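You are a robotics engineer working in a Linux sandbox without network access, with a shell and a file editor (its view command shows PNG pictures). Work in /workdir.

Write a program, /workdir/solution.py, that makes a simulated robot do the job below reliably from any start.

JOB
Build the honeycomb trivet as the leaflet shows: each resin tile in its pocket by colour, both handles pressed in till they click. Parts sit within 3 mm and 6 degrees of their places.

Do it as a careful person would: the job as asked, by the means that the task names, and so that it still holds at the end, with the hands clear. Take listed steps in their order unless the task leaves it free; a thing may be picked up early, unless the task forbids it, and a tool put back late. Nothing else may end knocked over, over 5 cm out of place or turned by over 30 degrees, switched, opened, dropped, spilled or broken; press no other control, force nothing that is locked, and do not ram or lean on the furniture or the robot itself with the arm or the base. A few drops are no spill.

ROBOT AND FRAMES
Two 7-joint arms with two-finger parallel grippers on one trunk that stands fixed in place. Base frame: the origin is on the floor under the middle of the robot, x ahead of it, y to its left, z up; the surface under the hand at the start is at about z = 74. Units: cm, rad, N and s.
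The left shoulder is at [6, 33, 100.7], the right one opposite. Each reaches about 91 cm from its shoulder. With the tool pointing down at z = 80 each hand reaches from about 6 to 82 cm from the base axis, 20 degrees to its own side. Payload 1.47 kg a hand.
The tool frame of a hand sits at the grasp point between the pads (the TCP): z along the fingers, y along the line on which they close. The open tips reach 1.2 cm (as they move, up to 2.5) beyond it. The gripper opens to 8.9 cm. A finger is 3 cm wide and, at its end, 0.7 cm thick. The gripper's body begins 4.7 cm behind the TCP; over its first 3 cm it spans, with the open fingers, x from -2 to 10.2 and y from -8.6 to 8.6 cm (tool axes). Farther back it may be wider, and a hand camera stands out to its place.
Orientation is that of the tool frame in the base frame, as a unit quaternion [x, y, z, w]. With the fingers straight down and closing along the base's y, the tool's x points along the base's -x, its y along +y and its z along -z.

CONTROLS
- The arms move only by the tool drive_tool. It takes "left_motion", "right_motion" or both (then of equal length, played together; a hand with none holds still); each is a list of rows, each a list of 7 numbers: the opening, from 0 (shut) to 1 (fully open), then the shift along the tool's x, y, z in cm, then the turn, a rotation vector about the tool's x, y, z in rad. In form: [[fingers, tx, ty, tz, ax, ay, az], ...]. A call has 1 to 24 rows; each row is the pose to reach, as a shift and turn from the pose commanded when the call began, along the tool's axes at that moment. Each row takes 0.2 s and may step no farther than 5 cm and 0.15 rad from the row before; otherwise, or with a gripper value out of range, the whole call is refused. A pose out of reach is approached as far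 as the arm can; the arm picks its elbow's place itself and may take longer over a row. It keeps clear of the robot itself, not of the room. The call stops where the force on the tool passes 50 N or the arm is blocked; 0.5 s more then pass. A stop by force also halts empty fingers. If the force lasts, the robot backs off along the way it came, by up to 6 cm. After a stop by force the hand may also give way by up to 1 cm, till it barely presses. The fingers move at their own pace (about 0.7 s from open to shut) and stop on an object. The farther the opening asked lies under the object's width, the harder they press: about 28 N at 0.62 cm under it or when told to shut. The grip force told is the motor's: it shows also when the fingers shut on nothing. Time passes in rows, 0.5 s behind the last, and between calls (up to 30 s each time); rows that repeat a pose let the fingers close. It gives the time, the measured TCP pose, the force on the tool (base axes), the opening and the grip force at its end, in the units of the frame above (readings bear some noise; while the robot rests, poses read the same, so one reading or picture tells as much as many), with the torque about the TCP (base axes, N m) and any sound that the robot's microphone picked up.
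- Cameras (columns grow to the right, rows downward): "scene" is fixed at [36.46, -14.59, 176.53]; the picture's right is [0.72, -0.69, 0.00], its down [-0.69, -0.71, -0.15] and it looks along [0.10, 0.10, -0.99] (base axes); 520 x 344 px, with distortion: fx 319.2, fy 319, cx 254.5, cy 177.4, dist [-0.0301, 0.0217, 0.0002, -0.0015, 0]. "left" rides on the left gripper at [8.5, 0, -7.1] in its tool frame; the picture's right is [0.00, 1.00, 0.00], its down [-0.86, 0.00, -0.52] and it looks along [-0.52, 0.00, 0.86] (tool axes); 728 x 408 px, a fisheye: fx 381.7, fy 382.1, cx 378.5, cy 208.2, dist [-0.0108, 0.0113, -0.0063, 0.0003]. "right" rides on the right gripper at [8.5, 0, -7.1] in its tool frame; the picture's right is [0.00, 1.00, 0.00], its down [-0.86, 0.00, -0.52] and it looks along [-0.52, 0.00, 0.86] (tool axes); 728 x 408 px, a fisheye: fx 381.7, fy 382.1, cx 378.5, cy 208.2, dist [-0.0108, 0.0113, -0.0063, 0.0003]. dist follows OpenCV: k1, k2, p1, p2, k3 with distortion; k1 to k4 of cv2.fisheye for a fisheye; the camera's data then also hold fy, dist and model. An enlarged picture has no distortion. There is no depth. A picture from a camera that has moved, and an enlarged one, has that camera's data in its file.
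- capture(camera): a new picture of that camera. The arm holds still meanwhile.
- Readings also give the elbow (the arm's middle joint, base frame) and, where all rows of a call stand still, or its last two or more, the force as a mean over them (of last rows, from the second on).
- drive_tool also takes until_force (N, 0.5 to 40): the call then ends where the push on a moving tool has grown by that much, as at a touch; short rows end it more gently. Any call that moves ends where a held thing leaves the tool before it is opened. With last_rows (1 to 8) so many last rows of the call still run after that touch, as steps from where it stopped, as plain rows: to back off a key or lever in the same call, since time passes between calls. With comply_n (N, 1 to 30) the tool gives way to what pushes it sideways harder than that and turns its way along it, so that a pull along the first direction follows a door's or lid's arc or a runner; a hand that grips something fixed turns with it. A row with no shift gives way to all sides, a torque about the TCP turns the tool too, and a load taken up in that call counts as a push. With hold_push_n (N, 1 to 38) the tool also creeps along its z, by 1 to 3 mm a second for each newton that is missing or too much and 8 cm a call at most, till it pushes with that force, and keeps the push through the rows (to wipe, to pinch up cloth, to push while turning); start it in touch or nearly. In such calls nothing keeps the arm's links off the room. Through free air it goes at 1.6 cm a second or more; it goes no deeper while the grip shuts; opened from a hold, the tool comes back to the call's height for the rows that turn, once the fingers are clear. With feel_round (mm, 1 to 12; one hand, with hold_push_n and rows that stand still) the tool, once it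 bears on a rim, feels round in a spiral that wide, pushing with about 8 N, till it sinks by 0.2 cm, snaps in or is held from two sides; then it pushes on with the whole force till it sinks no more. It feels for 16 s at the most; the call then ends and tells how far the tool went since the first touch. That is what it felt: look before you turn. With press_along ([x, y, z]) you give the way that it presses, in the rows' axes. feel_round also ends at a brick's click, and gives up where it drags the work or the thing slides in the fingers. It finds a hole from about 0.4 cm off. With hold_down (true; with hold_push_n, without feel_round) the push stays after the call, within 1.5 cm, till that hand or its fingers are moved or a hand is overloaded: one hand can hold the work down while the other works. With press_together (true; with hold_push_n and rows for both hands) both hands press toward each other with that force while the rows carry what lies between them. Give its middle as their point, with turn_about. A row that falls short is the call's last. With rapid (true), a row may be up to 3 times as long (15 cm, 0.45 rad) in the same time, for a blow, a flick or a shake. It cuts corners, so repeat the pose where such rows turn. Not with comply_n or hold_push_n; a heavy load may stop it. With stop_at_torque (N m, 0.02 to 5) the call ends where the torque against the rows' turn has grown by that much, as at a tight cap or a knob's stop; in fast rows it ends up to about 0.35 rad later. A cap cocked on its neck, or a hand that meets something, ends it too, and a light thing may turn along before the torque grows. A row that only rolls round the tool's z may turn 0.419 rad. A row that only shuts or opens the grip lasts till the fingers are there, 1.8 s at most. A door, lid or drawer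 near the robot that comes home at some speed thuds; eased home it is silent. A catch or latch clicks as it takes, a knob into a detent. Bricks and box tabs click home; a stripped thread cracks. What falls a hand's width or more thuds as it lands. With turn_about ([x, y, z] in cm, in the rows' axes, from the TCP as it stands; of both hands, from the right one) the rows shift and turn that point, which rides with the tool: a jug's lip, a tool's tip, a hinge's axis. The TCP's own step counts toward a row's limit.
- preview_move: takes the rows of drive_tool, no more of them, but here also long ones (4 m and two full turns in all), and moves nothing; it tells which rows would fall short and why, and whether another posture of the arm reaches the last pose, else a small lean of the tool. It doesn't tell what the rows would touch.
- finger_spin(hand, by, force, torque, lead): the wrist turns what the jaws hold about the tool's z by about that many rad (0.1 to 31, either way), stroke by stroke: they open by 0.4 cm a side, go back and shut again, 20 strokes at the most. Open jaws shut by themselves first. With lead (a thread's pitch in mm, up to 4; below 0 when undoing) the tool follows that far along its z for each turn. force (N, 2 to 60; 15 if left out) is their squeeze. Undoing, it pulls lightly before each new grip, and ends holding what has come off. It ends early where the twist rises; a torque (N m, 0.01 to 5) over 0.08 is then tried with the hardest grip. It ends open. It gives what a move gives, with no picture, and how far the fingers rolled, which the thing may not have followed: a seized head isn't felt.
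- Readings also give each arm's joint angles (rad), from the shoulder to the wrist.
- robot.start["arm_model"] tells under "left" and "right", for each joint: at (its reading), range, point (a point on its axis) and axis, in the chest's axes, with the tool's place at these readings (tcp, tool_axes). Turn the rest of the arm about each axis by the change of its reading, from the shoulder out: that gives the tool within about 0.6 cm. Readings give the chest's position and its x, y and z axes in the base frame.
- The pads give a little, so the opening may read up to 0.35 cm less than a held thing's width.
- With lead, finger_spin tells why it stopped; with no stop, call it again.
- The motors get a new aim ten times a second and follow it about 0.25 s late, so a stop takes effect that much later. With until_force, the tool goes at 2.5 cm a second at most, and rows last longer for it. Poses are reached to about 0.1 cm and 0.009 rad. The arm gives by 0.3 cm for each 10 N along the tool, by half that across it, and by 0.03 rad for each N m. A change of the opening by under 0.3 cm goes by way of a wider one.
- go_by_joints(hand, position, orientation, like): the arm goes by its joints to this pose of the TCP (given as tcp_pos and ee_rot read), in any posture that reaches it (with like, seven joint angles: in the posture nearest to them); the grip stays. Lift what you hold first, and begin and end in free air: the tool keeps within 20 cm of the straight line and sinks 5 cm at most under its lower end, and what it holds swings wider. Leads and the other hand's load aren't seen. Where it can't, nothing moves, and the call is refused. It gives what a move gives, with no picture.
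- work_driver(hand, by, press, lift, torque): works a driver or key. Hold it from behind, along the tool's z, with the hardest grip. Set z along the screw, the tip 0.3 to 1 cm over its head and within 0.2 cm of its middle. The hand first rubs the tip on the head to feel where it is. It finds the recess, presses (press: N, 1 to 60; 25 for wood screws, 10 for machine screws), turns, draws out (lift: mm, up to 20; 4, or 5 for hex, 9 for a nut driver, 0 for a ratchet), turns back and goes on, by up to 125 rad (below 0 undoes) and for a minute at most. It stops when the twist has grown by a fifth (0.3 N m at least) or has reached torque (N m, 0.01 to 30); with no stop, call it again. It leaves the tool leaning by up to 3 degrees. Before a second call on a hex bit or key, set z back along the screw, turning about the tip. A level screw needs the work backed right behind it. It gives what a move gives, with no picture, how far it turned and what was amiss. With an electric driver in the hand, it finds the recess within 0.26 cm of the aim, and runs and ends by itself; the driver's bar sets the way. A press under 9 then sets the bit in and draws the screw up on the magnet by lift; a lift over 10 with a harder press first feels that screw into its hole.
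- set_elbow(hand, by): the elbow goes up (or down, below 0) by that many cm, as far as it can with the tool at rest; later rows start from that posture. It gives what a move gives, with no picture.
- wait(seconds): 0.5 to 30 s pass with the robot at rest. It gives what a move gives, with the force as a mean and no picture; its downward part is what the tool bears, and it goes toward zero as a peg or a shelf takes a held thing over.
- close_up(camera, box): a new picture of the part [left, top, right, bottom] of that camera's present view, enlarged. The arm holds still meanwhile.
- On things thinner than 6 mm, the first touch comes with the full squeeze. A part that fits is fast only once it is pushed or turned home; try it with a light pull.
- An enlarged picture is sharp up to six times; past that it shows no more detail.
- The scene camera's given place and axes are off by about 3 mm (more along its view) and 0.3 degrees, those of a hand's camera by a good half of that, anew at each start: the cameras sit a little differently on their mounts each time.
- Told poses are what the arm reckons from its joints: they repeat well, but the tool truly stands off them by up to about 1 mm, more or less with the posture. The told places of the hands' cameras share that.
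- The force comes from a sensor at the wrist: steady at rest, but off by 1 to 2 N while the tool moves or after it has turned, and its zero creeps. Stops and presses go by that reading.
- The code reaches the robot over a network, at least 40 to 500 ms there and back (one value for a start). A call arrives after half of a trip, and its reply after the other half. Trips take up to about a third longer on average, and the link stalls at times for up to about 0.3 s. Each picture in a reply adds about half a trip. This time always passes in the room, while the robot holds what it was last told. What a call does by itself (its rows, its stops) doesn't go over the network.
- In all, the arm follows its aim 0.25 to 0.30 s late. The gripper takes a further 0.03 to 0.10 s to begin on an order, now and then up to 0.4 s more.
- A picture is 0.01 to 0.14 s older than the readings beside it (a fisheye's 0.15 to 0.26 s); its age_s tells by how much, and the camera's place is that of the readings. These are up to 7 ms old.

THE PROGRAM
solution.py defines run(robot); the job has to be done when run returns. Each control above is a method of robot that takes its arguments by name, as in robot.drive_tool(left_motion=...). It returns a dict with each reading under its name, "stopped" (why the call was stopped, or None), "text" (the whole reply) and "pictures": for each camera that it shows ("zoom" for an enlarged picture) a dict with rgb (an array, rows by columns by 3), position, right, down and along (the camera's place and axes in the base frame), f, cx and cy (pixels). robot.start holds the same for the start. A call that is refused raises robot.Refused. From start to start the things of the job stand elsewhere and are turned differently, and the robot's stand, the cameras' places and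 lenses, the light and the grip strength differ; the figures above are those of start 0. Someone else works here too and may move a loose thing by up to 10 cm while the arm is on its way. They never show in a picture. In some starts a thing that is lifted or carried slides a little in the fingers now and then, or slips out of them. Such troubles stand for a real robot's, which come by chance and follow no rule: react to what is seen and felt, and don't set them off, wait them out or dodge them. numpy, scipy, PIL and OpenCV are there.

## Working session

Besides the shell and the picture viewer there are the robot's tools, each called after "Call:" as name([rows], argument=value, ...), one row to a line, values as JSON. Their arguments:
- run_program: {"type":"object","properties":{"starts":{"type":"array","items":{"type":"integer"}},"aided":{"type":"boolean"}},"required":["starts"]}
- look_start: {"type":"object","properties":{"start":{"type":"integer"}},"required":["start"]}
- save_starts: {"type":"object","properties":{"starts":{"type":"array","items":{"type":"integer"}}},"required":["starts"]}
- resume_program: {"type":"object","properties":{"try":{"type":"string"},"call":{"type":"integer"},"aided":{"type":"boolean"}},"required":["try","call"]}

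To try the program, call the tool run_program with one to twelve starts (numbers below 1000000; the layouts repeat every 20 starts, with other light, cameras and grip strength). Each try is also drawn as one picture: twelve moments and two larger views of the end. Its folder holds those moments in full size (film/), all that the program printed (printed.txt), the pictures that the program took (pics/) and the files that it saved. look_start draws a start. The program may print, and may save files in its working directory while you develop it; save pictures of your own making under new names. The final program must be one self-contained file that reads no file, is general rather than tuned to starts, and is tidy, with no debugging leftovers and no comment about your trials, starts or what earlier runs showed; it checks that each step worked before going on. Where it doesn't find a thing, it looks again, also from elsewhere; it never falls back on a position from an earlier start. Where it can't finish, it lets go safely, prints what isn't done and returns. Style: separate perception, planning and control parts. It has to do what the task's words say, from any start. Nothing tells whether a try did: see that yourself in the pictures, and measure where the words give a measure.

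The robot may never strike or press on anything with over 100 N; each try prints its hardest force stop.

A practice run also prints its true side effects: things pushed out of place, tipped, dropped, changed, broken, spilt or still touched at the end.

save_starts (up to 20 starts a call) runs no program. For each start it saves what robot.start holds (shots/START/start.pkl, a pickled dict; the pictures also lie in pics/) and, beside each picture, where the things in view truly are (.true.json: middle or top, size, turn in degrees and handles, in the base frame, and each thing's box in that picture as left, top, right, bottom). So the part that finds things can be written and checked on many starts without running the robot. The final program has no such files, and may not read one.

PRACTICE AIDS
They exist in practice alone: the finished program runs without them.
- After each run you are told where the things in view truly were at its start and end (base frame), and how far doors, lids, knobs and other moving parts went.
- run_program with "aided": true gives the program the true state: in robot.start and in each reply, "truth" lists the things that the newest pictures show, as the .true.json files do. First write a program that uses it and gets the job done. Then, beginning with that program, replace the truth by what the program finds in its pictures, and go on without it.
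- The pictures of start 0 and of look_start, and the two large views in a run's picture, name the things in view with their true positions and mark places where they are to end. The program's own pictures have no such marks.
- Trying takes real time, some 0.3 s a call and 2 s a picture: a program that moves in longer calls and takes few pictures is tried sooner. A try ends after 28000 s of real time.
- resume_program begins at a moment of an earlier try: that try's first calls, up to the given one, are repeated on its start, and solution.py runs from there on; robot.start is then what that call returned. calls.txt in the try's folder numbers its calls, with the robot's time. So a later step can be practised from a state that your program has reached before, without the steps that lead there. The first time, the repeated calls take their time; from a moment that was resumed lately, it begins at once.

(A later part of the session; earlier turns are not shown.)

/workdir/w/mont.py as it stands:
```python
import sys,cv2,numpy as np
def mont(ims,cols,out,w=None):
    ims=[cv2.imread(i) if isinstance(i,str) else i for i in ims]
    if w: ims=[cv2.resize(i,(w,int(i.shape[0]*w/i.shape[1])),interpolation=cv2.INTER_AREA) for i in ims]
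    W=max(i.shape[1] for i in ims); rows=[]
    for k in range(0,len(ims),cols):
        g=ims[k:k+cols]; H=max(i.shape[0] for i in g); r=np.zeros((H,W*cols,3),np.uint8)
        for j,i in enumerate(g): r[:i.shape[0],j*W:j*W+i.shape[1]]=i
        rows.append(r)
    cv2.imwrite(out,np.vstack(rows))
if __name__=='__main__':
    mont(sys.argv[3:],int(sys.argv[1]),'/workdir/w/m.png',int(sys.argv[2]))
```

View /workdir/w/m.png

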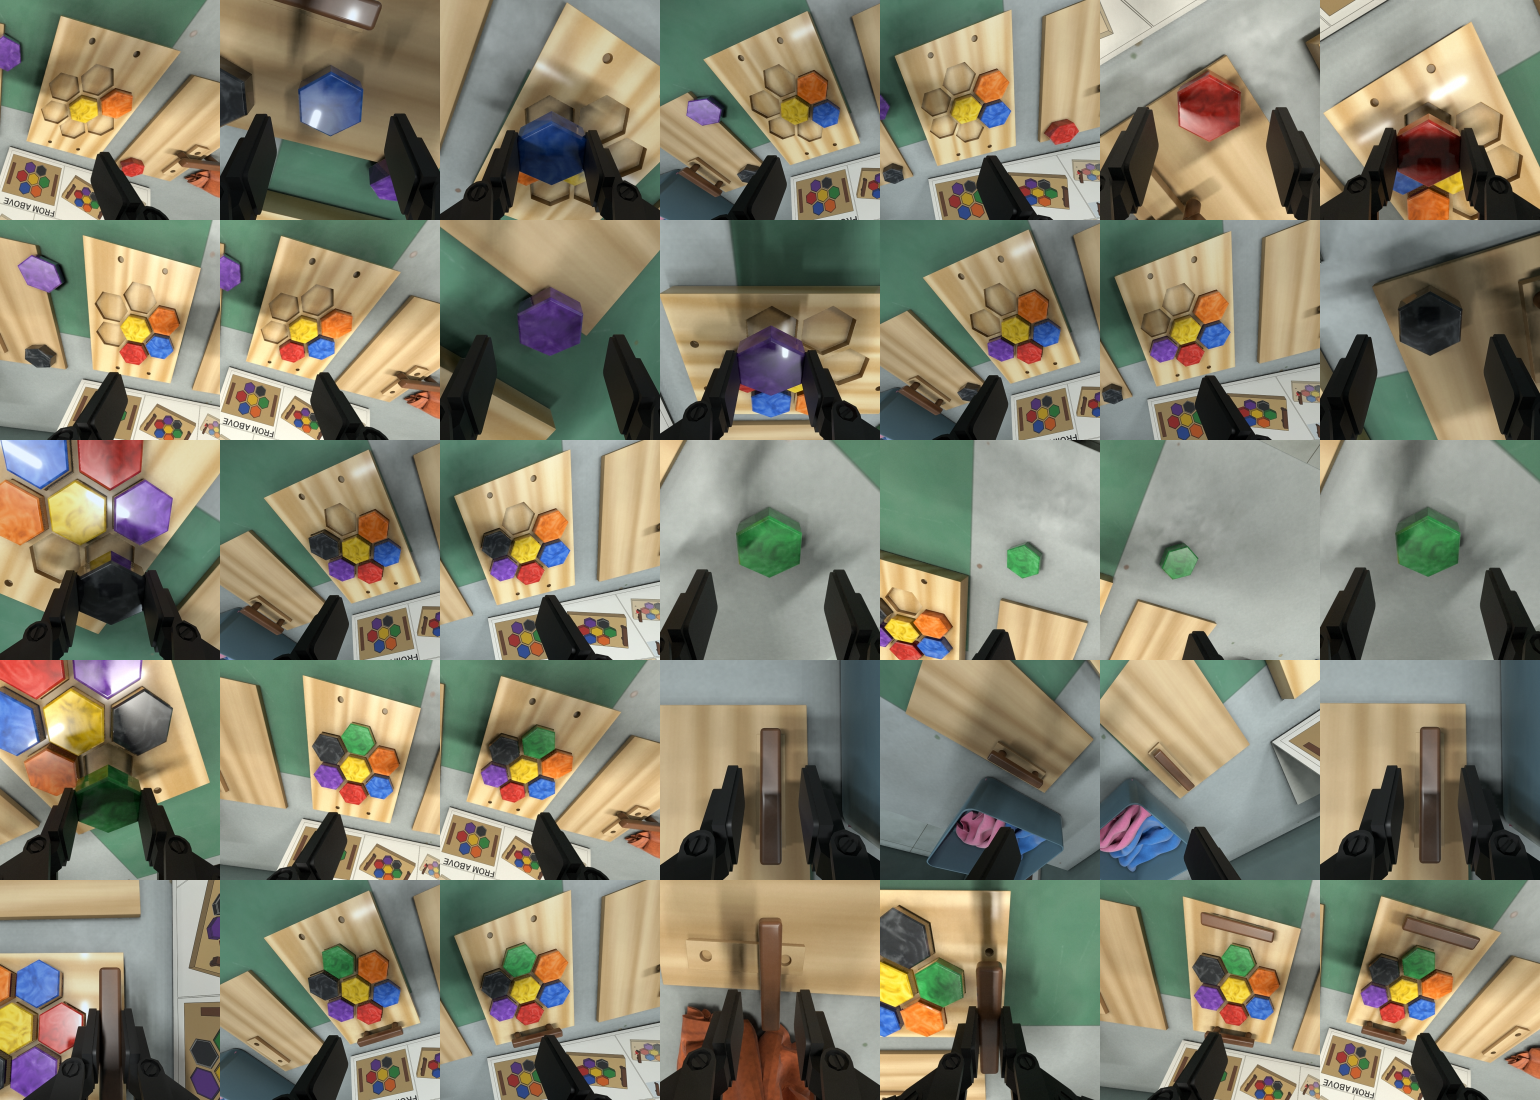

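Call:
run_program(starts=[5010,5131,5252,5373,5494,5515,5636,5757,5878,5999])

```text
start 5010: the program ran to its end; ended at 674 s after 416 calls; force stops 0; side effects: none; picture: runs/029_start5010/film.png
truly, at the start (base frame, cm): trivet base middle [43.6, -2.0, 75.3], turned 166.0 degrees; red resin tile middle [66.0, 18.2, 75.9], turned -90.0 degrees; blue resin tile middle [57.2, -20.2, 75.9], turned -73.0 degrees; orange resin tile middle [44.3, 31.5, 75.6], turned 134.0 degrees; green resin tile middle [38.1, 15.6, 75.0], turned -99.0 degrees; black resin tile middle [65.9, -19.8, 75.9], turned -104.0 degrees; purple resin tile middle [45.4, -24.4, 75.9], turned 27.0 degrees; yellow resin tile middle [58.4, 22.0, 75.9], turned -96.0 degrees; walnut handle middle [61.8, 27.0, 77.1], turned -90.0 degrees; walnut handle middle [61.2, -26.0, 76.8], turned 97.0 degrees; three-tile board middle [57.4, -24.5, 74.9], turned -87.0 degrees; four-tile board middle [57.3, 22.5, 74.9], turned -90.0 degrees; pink polishing cloth middle [64.7, -45.2, 76.5], its own corners [[67.6, -55.1, 74.7], [58.9, -51.0, 74.7], [59.2, -35.9, 75.1], [67.1, -39.1, 74.5]], 30% lying open
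truly, at the end (base frame, cm): trivet base middle [43.6, -2.0, 75.3], turned 166.0 degrees; red resin tile middle [38.3, -0.7, 76.9], turned -75.0 degrees; blue resin tile middle [39.8, -6.0, 76.9], turned 46.0 degrees; orange resin tile middle [45.0, -7.4, 76.9], turned -134.0 degrees; green resin tile middle [48.9, -3.4, 76.9], turned -75.0 degrees; black resin tile middle [47.5, 1.9, 76.9], turned -14.0 degrees; purple resin tile middle [42.1, 3.3, 76.9], turned 166.0 degrees; yellow resin tile middle [43.6, -2.0, 76.9], turned -74.0 degrees; walnut handle middle [33.2, 0.7, 77.9], turned -15.0 degrees; walnut handle middle [53.9, -4.7, 77.9], turned 166.0 degrees; orange t-shirt middle [60.3, 43.3, 77.1], its own corners (two of the hem, then the upper outer ends) [[57.0, 42.3, 74.7], [59.9, 41.8, 74.1], [66.5, 34.9, 74.1], [57.9, 53.2, 74.2]], the middle of its top edge [65.0, 46.0, 74.2], 21% lying open; pink polishing cloth middle [64.7, -45.2, 76.5], its own corners [[67.6, -55.1, 74.7], [58.9, -51.0, 74.7], [59.2, -35.9, 75.1], [67.1, -39.1, 74.5]], 30% lying open; laundry basket middle [69.0, -45.5, 79.0], turned -90.0 degrees; blue polishing cloth middle [73.6, -45.5, 76.4], its own corners [[75.3, -40.0, 74.5], [68.4, -36.6, 74.5], [69.3, -52.5, 74.5], [79.1, -55.1, 74.7]], 31% lying open
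Setback: the blue tile wouldn't go in.
The trivet is built.

start 5131: the program ran to its end; ended at 880 s after 446 calls; force stops 0; side effects: none; picture: runs/029_start5131/film.png
truly, at the start (base frame, cm): trivet base middle [54.3, -6.6, 75.3], turned -88.0 degrees; red resin tile middle [73.7, 21.3, 75.0], turned -135.0 degrees; blue resin tile middle [57.3, -25.2, 75.9], turned -76.0 degrees; orange resin tile middle [44.3, 28.8, 75.0], turned 133.0 degrees; green resin tile middle [44.2, 15.0, 75.7], turned 135.0 degrees; black resin tile middle [68.4, -28.6, 75.9], turned -176.0 degrees; purple resin tile middle [49.5, -26.8, 75.9], turned 83.0 degrees; yellow resin tile middle [57.3, 13.2, 75.9], turned -79.0 degrees; walnut handle middle [61.2, 27.9, 75.3], turned -125.0 degrees; walnut handle middle [61.8, -34.0, 77.1], turned -90.0 degrees; four-tile board middle [57.3, 17.5, 74.9], turned -90.0 degrees; three-tile board middle [57.3, -29.5, 74.9], turned -90.0 degrees; orange t-shirt middle [60.3, 38.3, 77.1], its own corners (two of the hem, then the upper outer ends) [[57.0, 37.3, 74.7], [59.9, 36.8, 74.1], [66.6, 30.0, 74.1], [57.9, 48.2, 74.2]], the middle of its top edge [65.0, 41.0, 74.2], 21% lying open
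truly, at the end (base frame, cm): trivet base middle [54.3, -6.6, 75.3], turned -88.0 degrees; red resin tile middle [54.4, -12.0, 76.9], turned 152.0 degrees; blue resin tile middle [59.2, -9.2, 76.9], turned -88.0 degrees; orange resin tile middle [59.0, -3.7, 76.9], turned -148.0 degrees; green resin tile middle [54.2, -1.1, 76.9], turned -28.0 degrees; black resin tile middle [49.4, -4.0, 76.9], turned -88.0 degrees; purple resin tile middle [49.7, -9.5, 76.9], turned 152.0 degrees; yellow resin tile middle [54.3, -6.6, 76.9], turned -88.0 degrees; walnut handle middle [53.9, 4.1, 77.9], turned -88.0 degrees; walnut handle middle [54.7, -17.3, 77.9], turned -88.0 degrees; pink polishing cloth middle [64.7, -50.2, 76.5], its own corners [[67.6, -60.1, 74.7], [58.9, -56.0, 74.7], [59.2, -40.9, 75.1], [67.1, -44.1, 74.5]], 30% lying open; laundry basket middle [69.0, -50.5, 79.0], turned -90.0 degrees; three-tile board middle [57.3, -29.5, 74.9], turned -90.0 degrees; blue polishing cloth middle [73.6, -50.5, 76.4], its own corners [[75.3, -45.0, 74.5], [68.4, -41.6, 74.5], [69.3, -57.5, 74.5], [79.1, -60.1, 74.7]], 31% lying open
Setback: the red tile isn't where it was.
The trivet is built.

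start 5252: the program ran to its end; ended at 724 s after 395 calls; force stops 0; side effects: none; picture: runs/029_start5252/film.png
truly, at the start (base frame, cm): trivet base middle [54.0, 4.0, 75.3], turned -90.0 degrees; red resin tile middle [66.0, 23.2, 75.9], turned -90.0 degrees; blue resin tile middle [57.3, -15.2, 75.9], turned -76.0 degrees; orange resin tile middle [48.5, 34.3, 75.9], turned 96.0 degrees; green resin tile middle [37.4, 18.5, 75.0], turned 127.0 degrees; black resin tile middle [65.2, -13.6, 75.9], turned -153.0 degrees; purple resin tile middle [37.0, -3.0, 75.0], turned -52.0 degrees; yellow resin tile middle [58.4, 22.9, 75.9], turned -27.0 degrees; walnut handle middle [61.4, 37.9, 75.2], turned 56.0 degrees; walnut handle middle [61.8, -24.0, 77.1], turned -90.0 degrees; three-tile board middle [57.3, -19.5, 74.9], turned -90.0 degrees; four-tile board middle [57.3, 27.5, 74.9], turned -90.0 degrees; orange t-shirt middle [60.3, 48.3, 77.1], its own corners (two of the hem, then the upper outer ends) [[57.0, 47.3, 74.7], [59.9, 46.8, 74.1], [66.5, 39.9, 74.1], [57.9, 58.2, 74.2]], the middle of its top edge [65.0, 51.0, 74.2], 21% lying open; trivet leaflet middle [82.3, -5.4, 87.3], turned -88.0 degrees; pink polishing cloth middle [64.7, -40.2, 76.5], its own corners [[67.6, -50.1, 74.7], [58.9, -46.0, 74.7], [59.2, -30.9, 75.1], [67.1, -34.1, 74.5]], 30% lying open; laundry basket middle [69.0, -40.5, 79.0], turned -90.0 degrees
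truly, at the end (base frame, cm): trivet base middle [54.0, 4.0, 75.3], turned -90.0 degrees; red resin tile middle [54.0, -1.5, 76.9], turned 30.0 degrees; blue resin tile middle [58.8, 1.3, 76.9], turned -90.0 degrees; orange resin tile middle [58.8, 6.7, 76.9], turned 30.0 degrees; green resin tile middle [54.0, 9.6, 76.9], turned 150.0 degrees; black resin tile middle [49.2, 6.8, 76.9], turned -150.0 degrees; purple resin tile middle [49.3, 1.2, 76.9], turned -30.0 degrees; yellow resin tile middle [54.0, 4.0, 76.9], turned -30.0 degrees; walnut handle middle [54.0, 14.7, 77.9], turned -90.0 degrees; walnut handle middle [54.0, -6.7, 77.9], turned -90.0 degrees; orange t-shirt middle [60.3, 48.3, 77.1], its own corners (two of the hem, then the upper outer ends) [[57.0, 47.3, 74.7], [59.9, 46.8, 74.1], [66.5, 39.9, 74.1], [57.9, 58.2, 74.2]], the middle of its top edge [65.0, 51.0, 74.2], 21% lying open; jig jaw middle [49.2, 66.6, 74.6], turned 90.0 degrees; pink polishing cloth middle [64.7, -40.2, 76.5], its own corners [[67.6, -50.1, 74.7], [58.9, -46.0, 74.7], [59.2, -30.9, 75.1], [67.1, -34.1, 74.5]], 30% lying open; laundry basket middle [69.0, -40.5, 79.0], turned -90.0 degrees; four-tile board middle [57.3, 27.5, 74.9], turned -90.0 degrees
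The trivet is built.

start 5373: the program ran to its end; ended at 722 s after 382 calls; force stops 0; side effects: none; picture: runs/029_start5373/film.png
truly, at the start (base frame, cm): trivet base middle [58.3, 1.1, 75.3], turned 12.0 degrees; red resin tile middle [71.0, 18.2, 75.9], turned -90.0 degrees; blue resin tile middle [62.3, -22.1, 75.9], turned 36.0 degrees; orange resin tile middle [55.1, 28.8, 75.9], turned 154.0 degrees; green resin tile middle [54.5, 19.5, 75.9], turned 5.0 degrees; black resin tile middle [77.2, -30.9, 75.5], turned 89.0 degrees; purple resin tile middle [49.9, -25.7, 75.9], turned 66.0 degrees; yellow resin tile middle [62.3, 18.2, 75.9], turned -79.0 degrees; walnut handle middle [66.8, 27.0, 77.1], turned -90.0 degrees; walnut handle middle [66.8, -29.0, 77.1], turned -90.0 degrees; three-tile board middle [62.3, -24.5, 74.9], turned -90.0 degrees; four-tile board middle [62.3, 22.5, 74.9], turned -90.0 degrees; orange t-shirt middle [65.3, 43.3, 77.1], its own corners (two of the hem, then the upper outer ends) [[62.0, 42.3, 74.7], [64.9, 41.8, 74.1], [71.5, 34.9, 74.1], [62.9, 53.2, 74.2]], the middle of its top edge [70.0, 46.0, 74.2], 21% lying open
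truly, at the end (base frame, cm): trivet base middle [58.3, 1.1, 75.3], turned 12.0 degrees; red resin tile middle [63.7, 2.3, 76.9], turned -48.0 degrees; blue resin tile middle [60.0, 6.4, 76.9], turned 132.0 degrees; orange resin tile middle [54.7, 5.2, 76.9], turned 132.0 degrees; green resin tile middle [53.0, 0.0, 76.9], turned 132.0 degrees; black resin tile middle [56.7, -4.1, 76.9], turned -167.0 degrees; purple resin tile middle [62.1, -2.9, 76.9], turned 72.0 degrees; yellow resin tile middle [58.4, 1.1, 76.9], turned -108.0 degrees; walnut handle middle [68.8, 3.4, 77.9], turned -168.0 degrees; walnut handle middle [47.9, -1.2, 77.9], turned -168.0 degrees; orange t-shirt middle [65.3, 43.3, 77.1], its own corners (two of the hem, then the upper outer ends) [[62.0, 42.3, 74.7], [64.9, 41.8, 74.1], [71.5, 34.9, 74.1], [62.9, 53.2, 74.2]], the middle of its top edge [70.0, 46.0, 74.2], 21% lying open; pink polishing cloth middle [69.7, -45.2, 76.5], its own corners [[72.6, -55.1, 74.7], [63.9, -51.0, 74.7], [64.2, -35.9, 75.1], [72.1, -39.1, 74.5]], 30% lying open; laundry basket middle [74.0, -45.5, 79.0], turned -90.0 degrees
The trivet is built.

start 5494: the program ran to its end; ended at 702 s after 373 calls; force stops 0; side effects: none; picture: runs/029_start5494/film.png
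truly, at the start (base frame, cm): trivet base middle [44.7, 8.6, 75.3], turned 180.0 degrees; red resin tile middle [65.0, 9.9, 75.0], turned -84.0 degrees; blue resin tile middle [51.9, -5.6, 75.8], turned 106.0 degrees; orange resin tile middle [46.4, 41.1, 75.7], turned -54.0 degrees; green resin tile middle [48.3, 21.2, 75.0], turned 94.0 degrees; black resin tile middle [66.2, -9.4, 75.9], turned -106.0 degrees; purple resin tile middle [35.9, -5.9, 75.0], turned 133.0 degrees; yellow resin tile middle [57.3, 28.2, 75.9], turned -79.0 degrees; walnut handle middle [61.8, 37.0, 77.1], turned -90.0 degrees; walnut handle middle [62.1, -18.3, 77.1], turned -89.0 degrees; three-tile board middle [57.5, -13.9, 74.9], turned -89.0 degrees; jig jaw middle [49.2, 71.6, 74.6], turned 90.0 degrees; pink polishing cloth middle [64.7, -35.2, 76.5], its own corners [[67.6, -45.1, 74.7], [58.9, -41.0, 74.7], [59.1, -25.9, 75.1], [67.1, -29.2, 74.5]], 30% lying open; jig jaw middle [57.5, 72.4, 74.6], turned -90.0 degrees; laundry basket middle [69.0, -35.5, 79.0], turned -90.0 degrees; orange t-shirt middle [60.3, 53.3, 77.1], its own corners (two of the hem, then the upper outer ends) [[57.1, 52.3, 74.7], [59.9, 51.7, 74.1], [66.5, 44.9, 74.1], [57.9, 63.2, 74.2]], the middle of its top edge [65.0, 56.0, 74.2], 21% lying open
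truly, at the end (base frame, cm): trivet base middle [44.7, 8.6, 75.3], turned 180.0 degrees; red resin tile middle [39.3, 8.6, 76.9], turned -60.0 degrees; blue resin tile middle [41.9, 3.8, 76.9], turned 0.0 degrees; orange resin tile middle [47.5, 3.7, 76.9], turned -60.0 degrees; green resin tile middle [50.2, 8.5, 76.9], turned 119.0 degrees; black resin tile middle [47.5, 13.4, 76.9], turned -1.0 degrees; purple resin tile middle [42.0, 13.3, 76.9], turned 120.0 degrees; yellow resin tile middle [44.8, 8.5, 76.9], turned -60.0 degrees; walnut handle middle [34.0, 8.7, 77.9], turned 0.0 degrees; walnut handle middle [55.4, 8.5, 77.9], turned 0.0 degrees; orange t-shirt middle [60.3, 53.3, 77.1], its own corners (two of the hem, then the upper outer ends) [[57.1, 52.3, 74.7], [59.9, 51.7, 74.1], [66.5, 44.9, 74.1], [57.9, 63.2, 74.2]], the middle of its top edge [65.0, 56.0, 74.2], 21% lying open; jig jaw middle [49.2, 71.6, 74.6], turned 90.0 degrees; jig jaw middle [57.5, 72.4, 74.6], turned -90.0 degrees; four-tile board middle [57.3, 32.5, 74.9], turned -90.0 degrees; pink polishing cloth middle [64.7, -35.2, 76.5], its own corners [[67.6, -45.1, 74.7], [58.9, -41.0, 74.7], [59.1, -25.9, 75.1], [67.1, -29.2, 74.5]], 30% lying open; clamp knob middle [65.0, 72.0, 75.0], turned 90.0 degrees
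The trivet is built.

start 5515: the program ran to its end; ended at 587 s after 367 calls; force stops 0; side effects: none; picture: runs/029_start5515/film.png
truly, at the start (base frame, cm): trivet base middle [46.2, 9.9, 75.3], turned 6.0 degrees; red resin tile middle [66.0, 28.2, 75.9], turned -90.0 degrees; blue resin tile middle [54.5, -9.4, 75.9], turned 38.0 degrees; orange resin tile middle [38.8, 39.3, 75.0], turned -98.0 degrees; green resin tile middle [38.0, 27.9, 75.0], turned 61.0 degrees; black resin tile middle [66.0, -10.2, 75.9], turned -107.0 degrees; purple resin tile middle [36.4, -12.0, 75.0], turned 155.0 degrees; yellow resin tile middle [57.3, 28.2, 75.9], turned -79.0 degrees; walnut handle middle [61.8, 37.0, 77.1], turned -90.0 degrees; walnut handle middle [61.8, -19.0, 77.1], turned -90.0 degrees; three-tile board middle [57.3, -14.5, 74.9], turned -90.0 degrees; four-tile board middle [57.3, 32.5, 74.9], turned -90.0 degrees; pink polishing cloth middle [64.7, -35.2, 76.5], its own corners [[67.6, -45.1, 74.7], [58.9, -41.0, 74.7], [59.1, -25.9, 75.1], [67.1, -29.1, 74.5]], 30% lying open; trivet leaflet middle [83.8, 1.8, 87.3], turned -95.0 degrees; laundry basket middle [69.0, -35.5, 79.0], turned -90.0 degrees; blue polishing cloth middle [73.6, -35.5, 76.4], its own corners [[75.3, -30.0, 74.5], [68.4, -26.6, 74.5], [69.3, -42.5, 74.5], [79.1, -45.1, 74.7]], 31% lying open
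truly, at the end (base frame, cm): trivet base middle [46.2, 9.9, 75.3], turned 6.0 degrees; red resin tile middle [51.7, 10.5, 76.9], turned -54.0 degrees; blue resin tile middle [48.5, 15.0, 76.9], turned 126.0 degrees; orange resin tile middle [42.9, 14.3, 76.9], turned -114.0 degrees; green resin tile middle [40.7, 9.4, 76.9], turned 66.0 degrees; black resin tile middle [44.0, 4.9, 76.9], turned 6.0 degrees; purple resin tile middle [49.4, 5.4, 76.9], turned 126.0 degrees; yellow resin tile middle [46.2, 9.9, 76.9], turned -54.0 degrees; walnut handle middle [56.8, 11.0, 77.9], turned -174.0 degrees; walnut handle middle [35.5, 8.8, 77.9], turned -174.0 degrees; orange t-shirt middle [60.3, 53.3, 77.1], its own corners (two of the hem, then the upper outer ends) [[57.0, 52.3, 74.7], [59.9, 51.8, 74.1], [66.5, 44.9, 74.1], [57.9, 63.2, 74.2]], the middle of its top edge [65.0, 56.0, 74.2], 21% lying open; four-tile board middle [57.3, 32.5, 74.9], turned -90.0 degrees; pink polishing cloth middle [64.7, -35.2, 76.5], its own corners [[67.6, -45.1, 74.7], [58.9, -41.0, 74.7], [59.1, -25.9, 75.1], [67.1, -29.1, 74.5]], 30% lying open; laundry basket middle [69.0, -35.5, 79.0], turned -90.0 degrees
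The trivet is built.

start 5636: the program ran to its end; ended at 744 s after 439 calls; force stops 0; side effects: none; picture: runs/029_start5636/film.png
truly, at the start (base frame, cm): trivet base middle [59.0, -0.5, 75.3], turned 91.0 degrees; red resin tile middle [73.7, 11.2, 75.0], turned -51.0 degrees; blue resin tile middle [67.3, -20.2, 75.9], turned -76.0 degrees; orange resin tile middle [54.3, 30.2, 75.8], turned 128.0 degrees; green resin tile middle [50.0, 18.6, 75.0], turned -121.0 degrees; black resin tile middle [76.2, -9.2, 75.0], turned -40.0 degrees; purple resin tile middle [51.9, -26.5, 75.0], turned -113.0 degrees; yellow resin tile middle [60.7, 19.4, 75.9], turned -73.0 degrees; walnut handle middle [71.8, 27.0, 77.1], turned -90.0 degrees; walnut handle middle [71.8, -29.0, 77.1], turned -90.0 degrees; three-tile board middle [67.3, -24.5, 74.9], turned -90.0 degrees; four-tile board middle [67.3, 22.5, 74.9], turned -90.0 degrees; orange t-shirt middle [70.3, 43.3, 77.1], its own corners (two of the hem, then the upper outer ends) [[67.0, 42.3, 74.7], [69.9, 41.8, 74.1], [76.5, 34.9, 74.1], [67.9, 53.2, 74.2]], the middle of its top edge [75.0, 46.0, 74.2], 21% lying open
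truly, at the end (base frame, cm): trivet base middle [59.0, -0.5, 75.3], turned 91.0 degrees; red resin tile middle [59.0, 5.0, 76.9], turned 31.0 degrees; blue resin tile middle [54.1, 2.2, 76.9], turned 31.0 degrees; orange resin tile middle [54.3, -3.3, 76.9], turned -89.0 degrees; green resin tile middle [59.2, -6.0, 76.9], turned -150.0 degrees; black resin tile middle [63.9, -3.1, 76.9], turned -89.0 degrees; purple resin tile middle [63.8, 2.4, 76.9], turned -28.0 degrees; yellow resin tile middle [59.1, -0.5, 76.9], turned -88.0 degrees; walnut handle middle [58.8, 10.2, 77.9], turned -89.0 degrees; walnut handle middle [59.3, -11.2, 77.9], turned -89.0 degrees; jig jaw middle [59.2, 61.7, 74.6], turned 90.0 degrees; jig jaw middle [67.5, 62.4, 74.6], turned -90.0 degrees; orange t-shirt middle [70.3, 43.3, 77.1], its own corners (two of the hem, then the upper outer ends) [[67.0, 42.3, 74.7], [69.9, 41.8, 74.1], [76.5, 34.9, 74.1], [67.9, 53.2, 74.2]], the middle of its top edge [75.0, 46.0, 74.2], 21% lying open
Setback: stopped in row 3 (left hand): the held thing left the tool.
Setback: stopped in row 5 (right hand): the held thing left the tool.
Setback: stopped in row 5 (left hand): the held thing left the tool.
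The trivet is built.

start 5757: the program ran to its end; ended at 713 s after 397 calls; force stops 0; side effects: none; picture: runs/029_start5757/film.png
truly, at the start (base frame, cm): trivet base middle [42.2, -8.5, 75.3], turned 1.0 degrees; red resin tile middle [67.8, 7.1, 75.5], turned 9.0 degrees; blue resin tile middle [57.3, -25.2, 75.9], turned -76.0 degrees; orange resin tile middle [45.9, 26.2, 75.7], turned 163.0 degrees; green resin tile middle [43.0, 13.6, 75.5], turned -47.0 degrees; black resin tile middle [66.0, -25.2, 75.9], turned -107.0 degrees; purple resin tile middle [52.7, -32.4, 75.9], turned -86.0 degrees; yellow resin tile middle [58.2, 16.2, 75.9], turned 138.0 degrees; walnut handle middle [61.8, 22.0, 77.1], turned -90.0 degrees; walnut handle middle [61.8, -34.0, 77.1], turned -90.0 degrees; four-tile board middle [57.3, 17.5, 74.9], turned -90.0 degrees; three-tile board middle [57.3, -29.5, 74.9], turned -90.0 degrees; orange t-shirt middle [60.3, 38.3, 77.1], its own corners (two of the hem, then the upper outer ends) [[57.0, 37.3, 74.7], [59.9, 36.8, 74.1], [66.5, 29.9, 74.1], [57.9, 48.2, 74.2]], the middle of its top edge [65.0, 41.0, 74.2], 21% lying open
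truly, at the end (base frame, cm): trivet base middle [42.2, -8.5, 75.3], turned 1.0 degrees; red resin tile middle [47.8, -8.4, 76.9], turned -59.0 degrees; blue resin tile middle [44.9, -3.6, 76.9], turned 1.0 degrees; orange resin tile middle [39.5, -3.8, 76.9], turned -179.0 degrees; green resin tile middle [36.7, -8.7, 76.9], turned -59.0 degrees; black resin tile middle [39.6, -13.3, 76.9], turned 1.0 degrees; purple resin tile middle [45.1, -13.2, 76.9], turned -179.0 degrees; yellow resin tile middle [42.3, -8.6, 76.9], turned 121.0 degrees; walnut handle middle [31.5, -8.7, 77.9], turned -179.0 degrees; walnut handle middle [52.9, -8.3, 77.9], turned -179.0 degrees; pink polishing cloth middle [64.7, -50.2, 76.5], its own corners [[67.6, -60.1, 74.7], [58.9, -56.0, 74.7], [59.2, -40.9, 75.1], [67.1, -44.1, 74.5]], 30% lying open; orange t-shirt middle [60.3, 38.3, 77.1], its own corners (two of the hem, then the upper outer ends) [[57.0, 37.3, 74.7], [59.9, 36.8, 74.1], [66.5, 29.9, 74.1], [57.9, 48.2, 74.2]], the middle of its top edge [65.0, 41.0, 74.2], 21% lying open; laundry basket middle [69.0, -50.5, 79.0], turned -90.0 degrees; three-tile board middle [57.3, -29.5, 74.9], turned -90.0 degrees; blue polishing cloth middle [73.6, -50.5, 76.4], its own corners [[75.3, -45.0, 74.5], [68.4, -41.6, 74.5], [69.3, -57.5, 74.5], [79.1, -60.1, 74.7]], 31% lying open
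Setback: the red tile isn't where it was.
The trivet is built.

start 5878: the program ran to its end; ended at 670 s after 368 calls; force stops 0; side effects: none; picture: runs/029_start5878/film.png
truly, at the start (base frame, cm): trivet base middle [64.5, 4.1, 75.3], turned -95.0 degrees; red resin tile middle [75.4, 25.0, 75.9], turned -59.0 degrees; blue resin tile middle [67.7, -15.1, 75.9], turned -78.0 degrees; orange resin tile middle [60.7, 32.2, 75.9], turned 74.0 degrees; green resin tile middle [46.8, 22.4, 75.0], turned -115.0 degrees; black resin tile middle [76.4, -15.3, 75.9], turned -109.0 degrees; purple resin tile middle [55.5, -20.0, 75.9], turned 167.0 degrees; yellow resin tile middle [67.3, 23.2, 75.9], turned -79.0 degrees; walnut handle middle [71.8, 32.0, 77.1], turned -90.0 degrees; walnut handle middle [72.0, -24.0, 77.1], turned -92.0 degrees; four-tile board middle [67.3, 27.5, 74.9], turned -90.0 degrees; pink polishing cloth middle [74.7, -40.2, 76.5], its own corners [[77.6, -50.1, 74.7], [68.9, -46.0, 74.7], [69.2, -30.9, 75.1], [77.1, -34.1, 74.5]], 30% lying open
truly, at the end (base frame, cm): trivet base middle [64.5, 4.1, 75.3], turned -95.0 degrees; red resin tile middle [64.1, -1.4, 76.9], turned -155.0 degrees; blue resin tile middle [69.1, 0.9, 76.9], turned -95.0 degrees; orange resin tile middle [69.6, 6.5, 76.9], turned 145.0 degrees; green resin tile middle [65.0, 9.6, 76.9], turned -94.0 degrees; black resin tile middle [60.0, 7.2, 76.9], turned 25.0 degrees; purple resin tile middle [59.6, 1.9, 76.9], turned -155.0 degrees; yellow resin tile middle [64.6, 4.1, 76.9], turned -95.0 degrees; walnut handle middle [65.5, 14.8, 77.9], turned -95.0 degrees; walnut handle middle [63.6, -6.5, 77.9], turned -95.0 degrees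; jig jaw middle [59.2, 66.7, 74.6], turned 90.0 degrees; orange t-shirt middle [70.3, 48.3, 77.1], its own corners (two of the hem, then the upper outer ends) [[67.0, 47.3, 74.7], [69.9, 46.8, 74.1], [76.5, 39.9, 74.1], [67.9, 58.2, 74.2]], the middle of its top edge [75.0, 51.0, 74.2], 21% lying open; jig jaw middle [67.5, 67.4, 74.6], turned -90.0 degrees
The trivet is built.

start 5999: the program ran to its end; ended at 660 s after 381 calls; force stops 0; side effects: none; picture: runs/029_start5999/film.png
truly, at the start (base frame, cm): trivet base middle [54.2, 3.3, 75.3], turned -90.0 degrees; red resin tile middle [67.2, 26.2, 75.9], turned 106.0 degrees; blue resin tile middle [57.3, -15.2, 75.9], turned -76.0 degrees; orange resin tile middle [51.8, 33.7, 75.9], turned 47.0 degrees; green resin tile middle [32.8, 25.8, 75.0], turned 46.0 degrees; black resin tile middle [65.0, -16.3, 75.9], turned -16.0 degrees; purple resin tile middle [37.3, -0.8, 75.0], turned -146.0 degrees; yellow resin tile middle [57.8, 24.6, 75.9], turned 16.0 degrees; walnut handle middle [61.8, 32.0, 77.1], turned -90.0 degrees; walnut handle middle [61.8, -24.0, 77.1], turned -90.0 degrees; three-tile board middle [57.3, -19.5, 74.9], turned -90.0 degrees; four-tile board middle [57.3, 27.5, 74.9], turned -90.0 degrees; trivet leaflet middle [83.6, -5.6, 87.3], turned -94.0 degrees
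truly, at the end (base frame, cm): trivet base middle [54.2, 3.3, 75.3], turned -90.0 degrees; red resin tile middle [54.3, -2.2, 76.9], turned 30.0 degrees; blue resin tile middle [59.0, 0.6, 76.9], turned -90.0 degrees; orange resin tile middle [59.0, 6.0, 76.9], turned -30.0 degrees; green resin tile middle [54.2, 8.8, 76.9], turned -30.0 degrees; black resin tile middle [49.5, 6.1, 76.9], turned -30.0 degrees; purple resin tile middle [49.4, 0.6, 76.9], turned -90.0 degrees; yellow resin tile middle [54.2, 3.3, 76.9], turned 30.0 degrees; walnut handle middle [54.2, 14.0, 77.9], turned -90.0 degrees; walnut handle middle [54.2, -7.4, 77.9], turned -90.0 degrees; orange t-shirt middle [60.3, 48.3, 77.1], its own corners (two of the hem, then the upper outer ends) [[57.0, 47.3, 74.7], [59.9, 46.8, 74.1], [66.5, 39.9, 74.1], [57.9, 58.2, 74.2]], the middle of its top edge [65.0, 51.0, 74.2], 21% lying open; jig jaw middle [49.2, 66.6, 74.6], turned 90.0 degrees; jig jaw middle [57.5, 67.4, 74.6], turned -90.0 degrees; pink polishing cloth middle [64.7, -40.2, 76.5], its own corners [[67.6, -50.1, 74.7], [58.9, -46.0, 74.7], [59.2, -30.9, 75.1], [67.1, -34.1, 74.5]], 30% lying open; laundry basket middle [69.0, -40.5, 79.0], turned -90.0 degrees; four-tile board middle [57.3, 27.5, 74.9], turned -90.0 degrees
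The trivet is built.
```

```bash
cd /workdir; P=runs/029_start5010/pics; L=$(ls $P/*zoom.png | sed -n '31,48p'); python w/mont.py 6 260 $L; echo $L | xargs -n1 basename | tr '\n' ' '; cp w/m.png w/m5010.png; python w/mont.py 5 300 $(for r in runs/028_* runs/029_*; do ls $r/pics/*zoom.png | tail -1; done); md5sum solution.py; cmp solution.py runs/029_start5999/solution.py && echo same
```

```text
193_zoom.png 197_zoom.png 208_zoom.png 216_zoom.png 226_zoom.png 235_zoom.png 248_zoom.png 251_zoom.png 256_zoom.png 263_zoom.png 274_zoom.png 277_zoom.png 287_zoom.png 294_zoom.png 304_zoom.png 307_zoom.png 318_zoom.png 325_zoom.png 04d693306789b87fca0c3b05e5f7317d  solution.py
same
```

View /workdir/w/m5010.png

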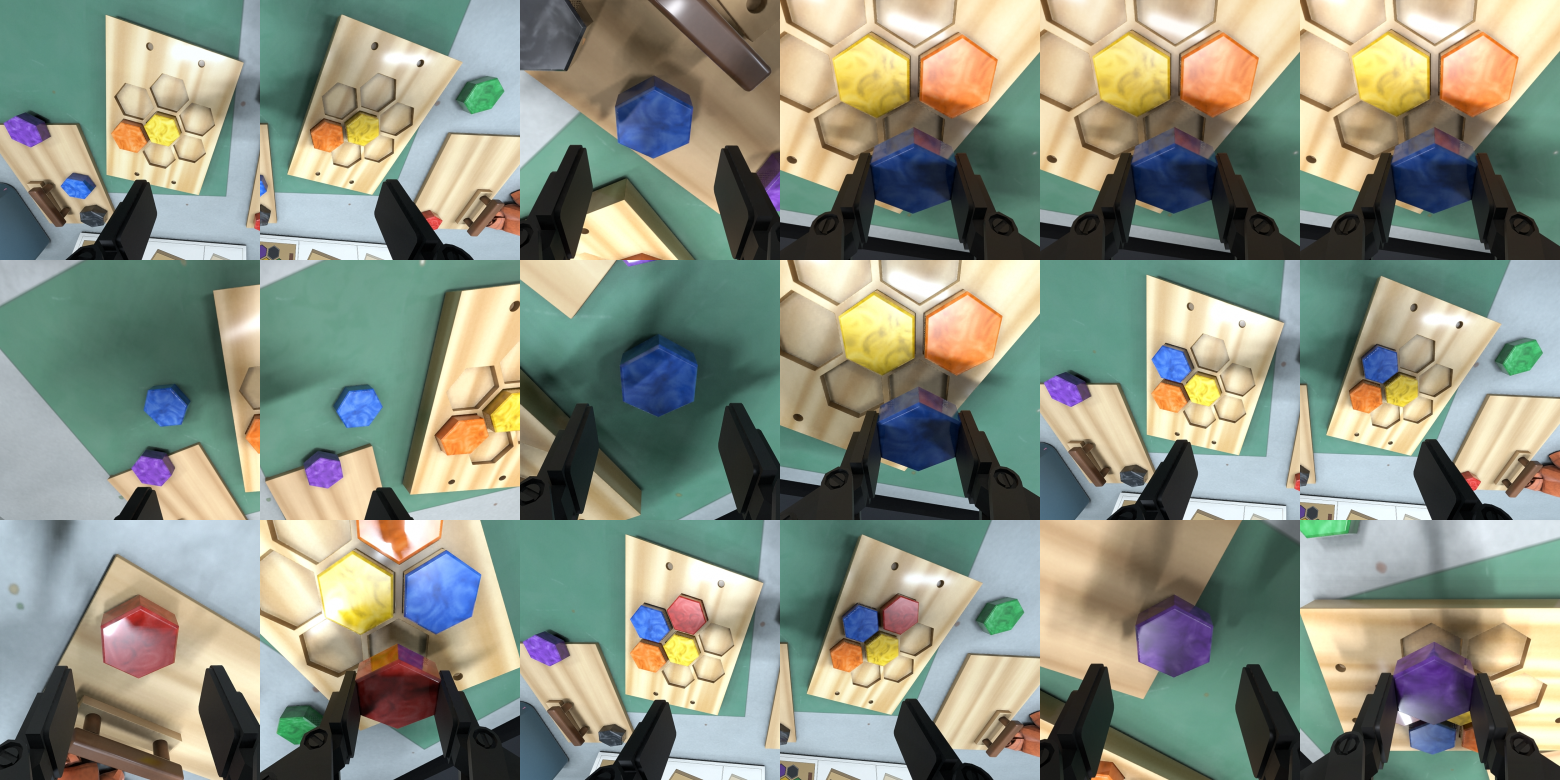

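View /workdir/w/m.png

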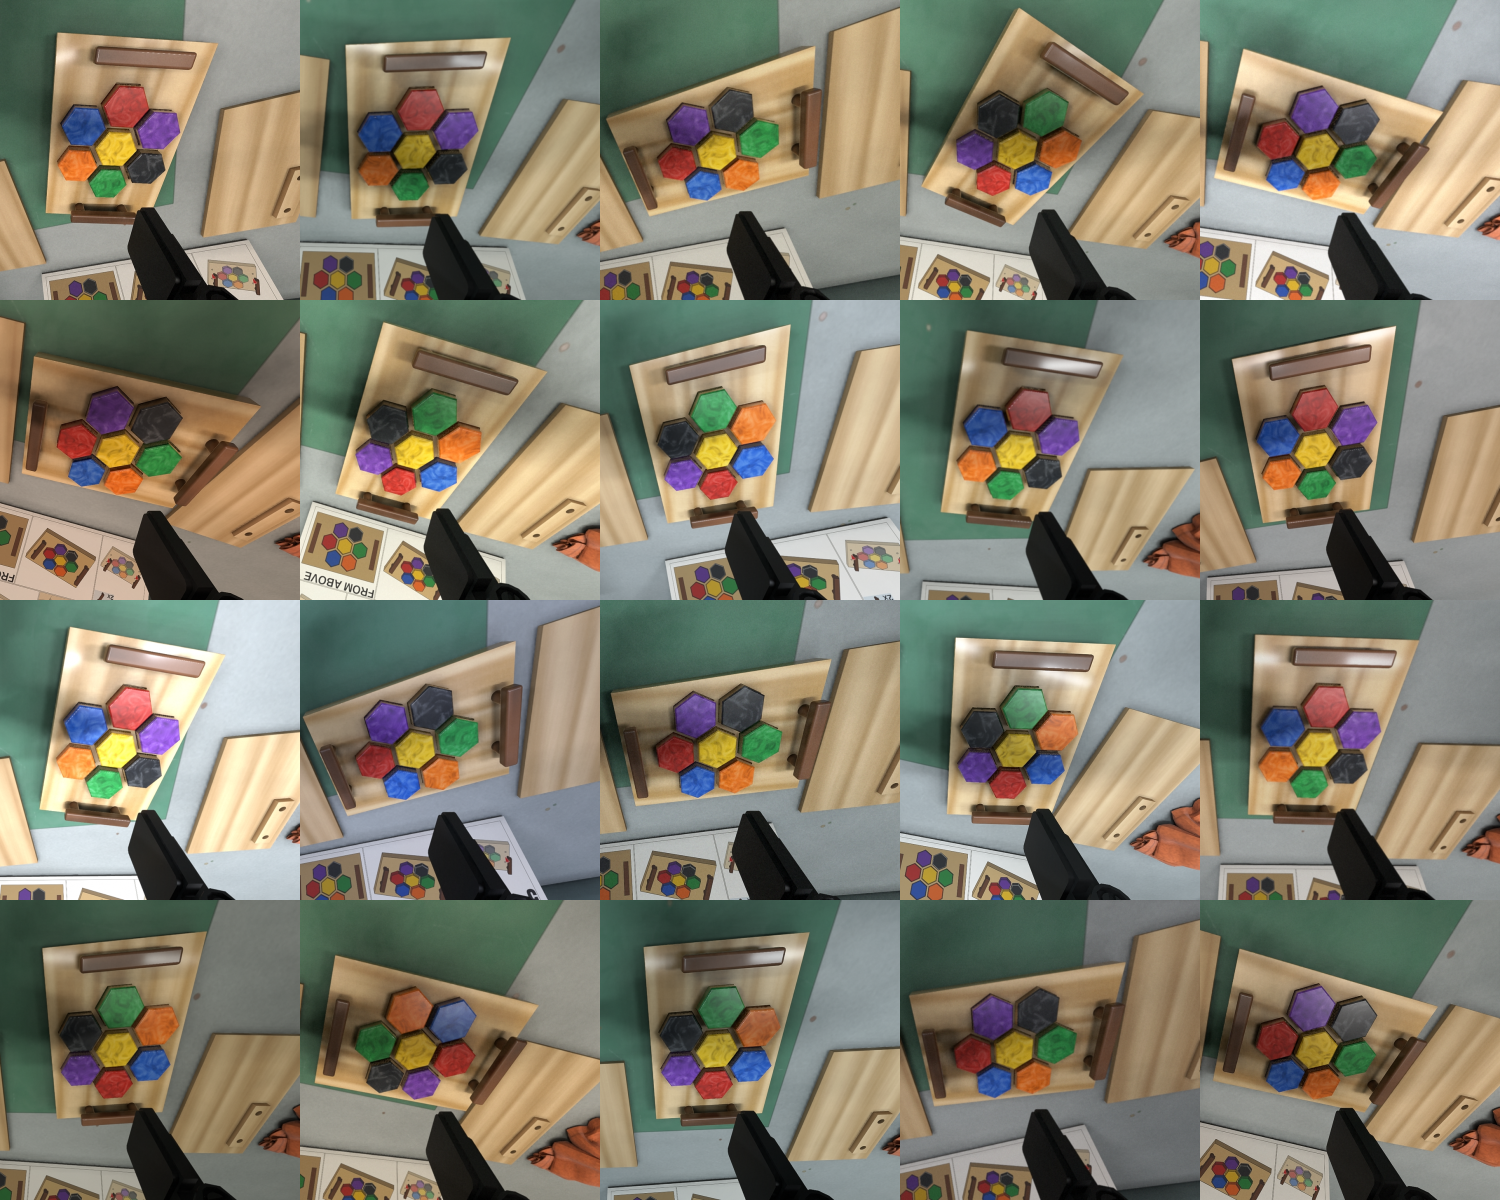

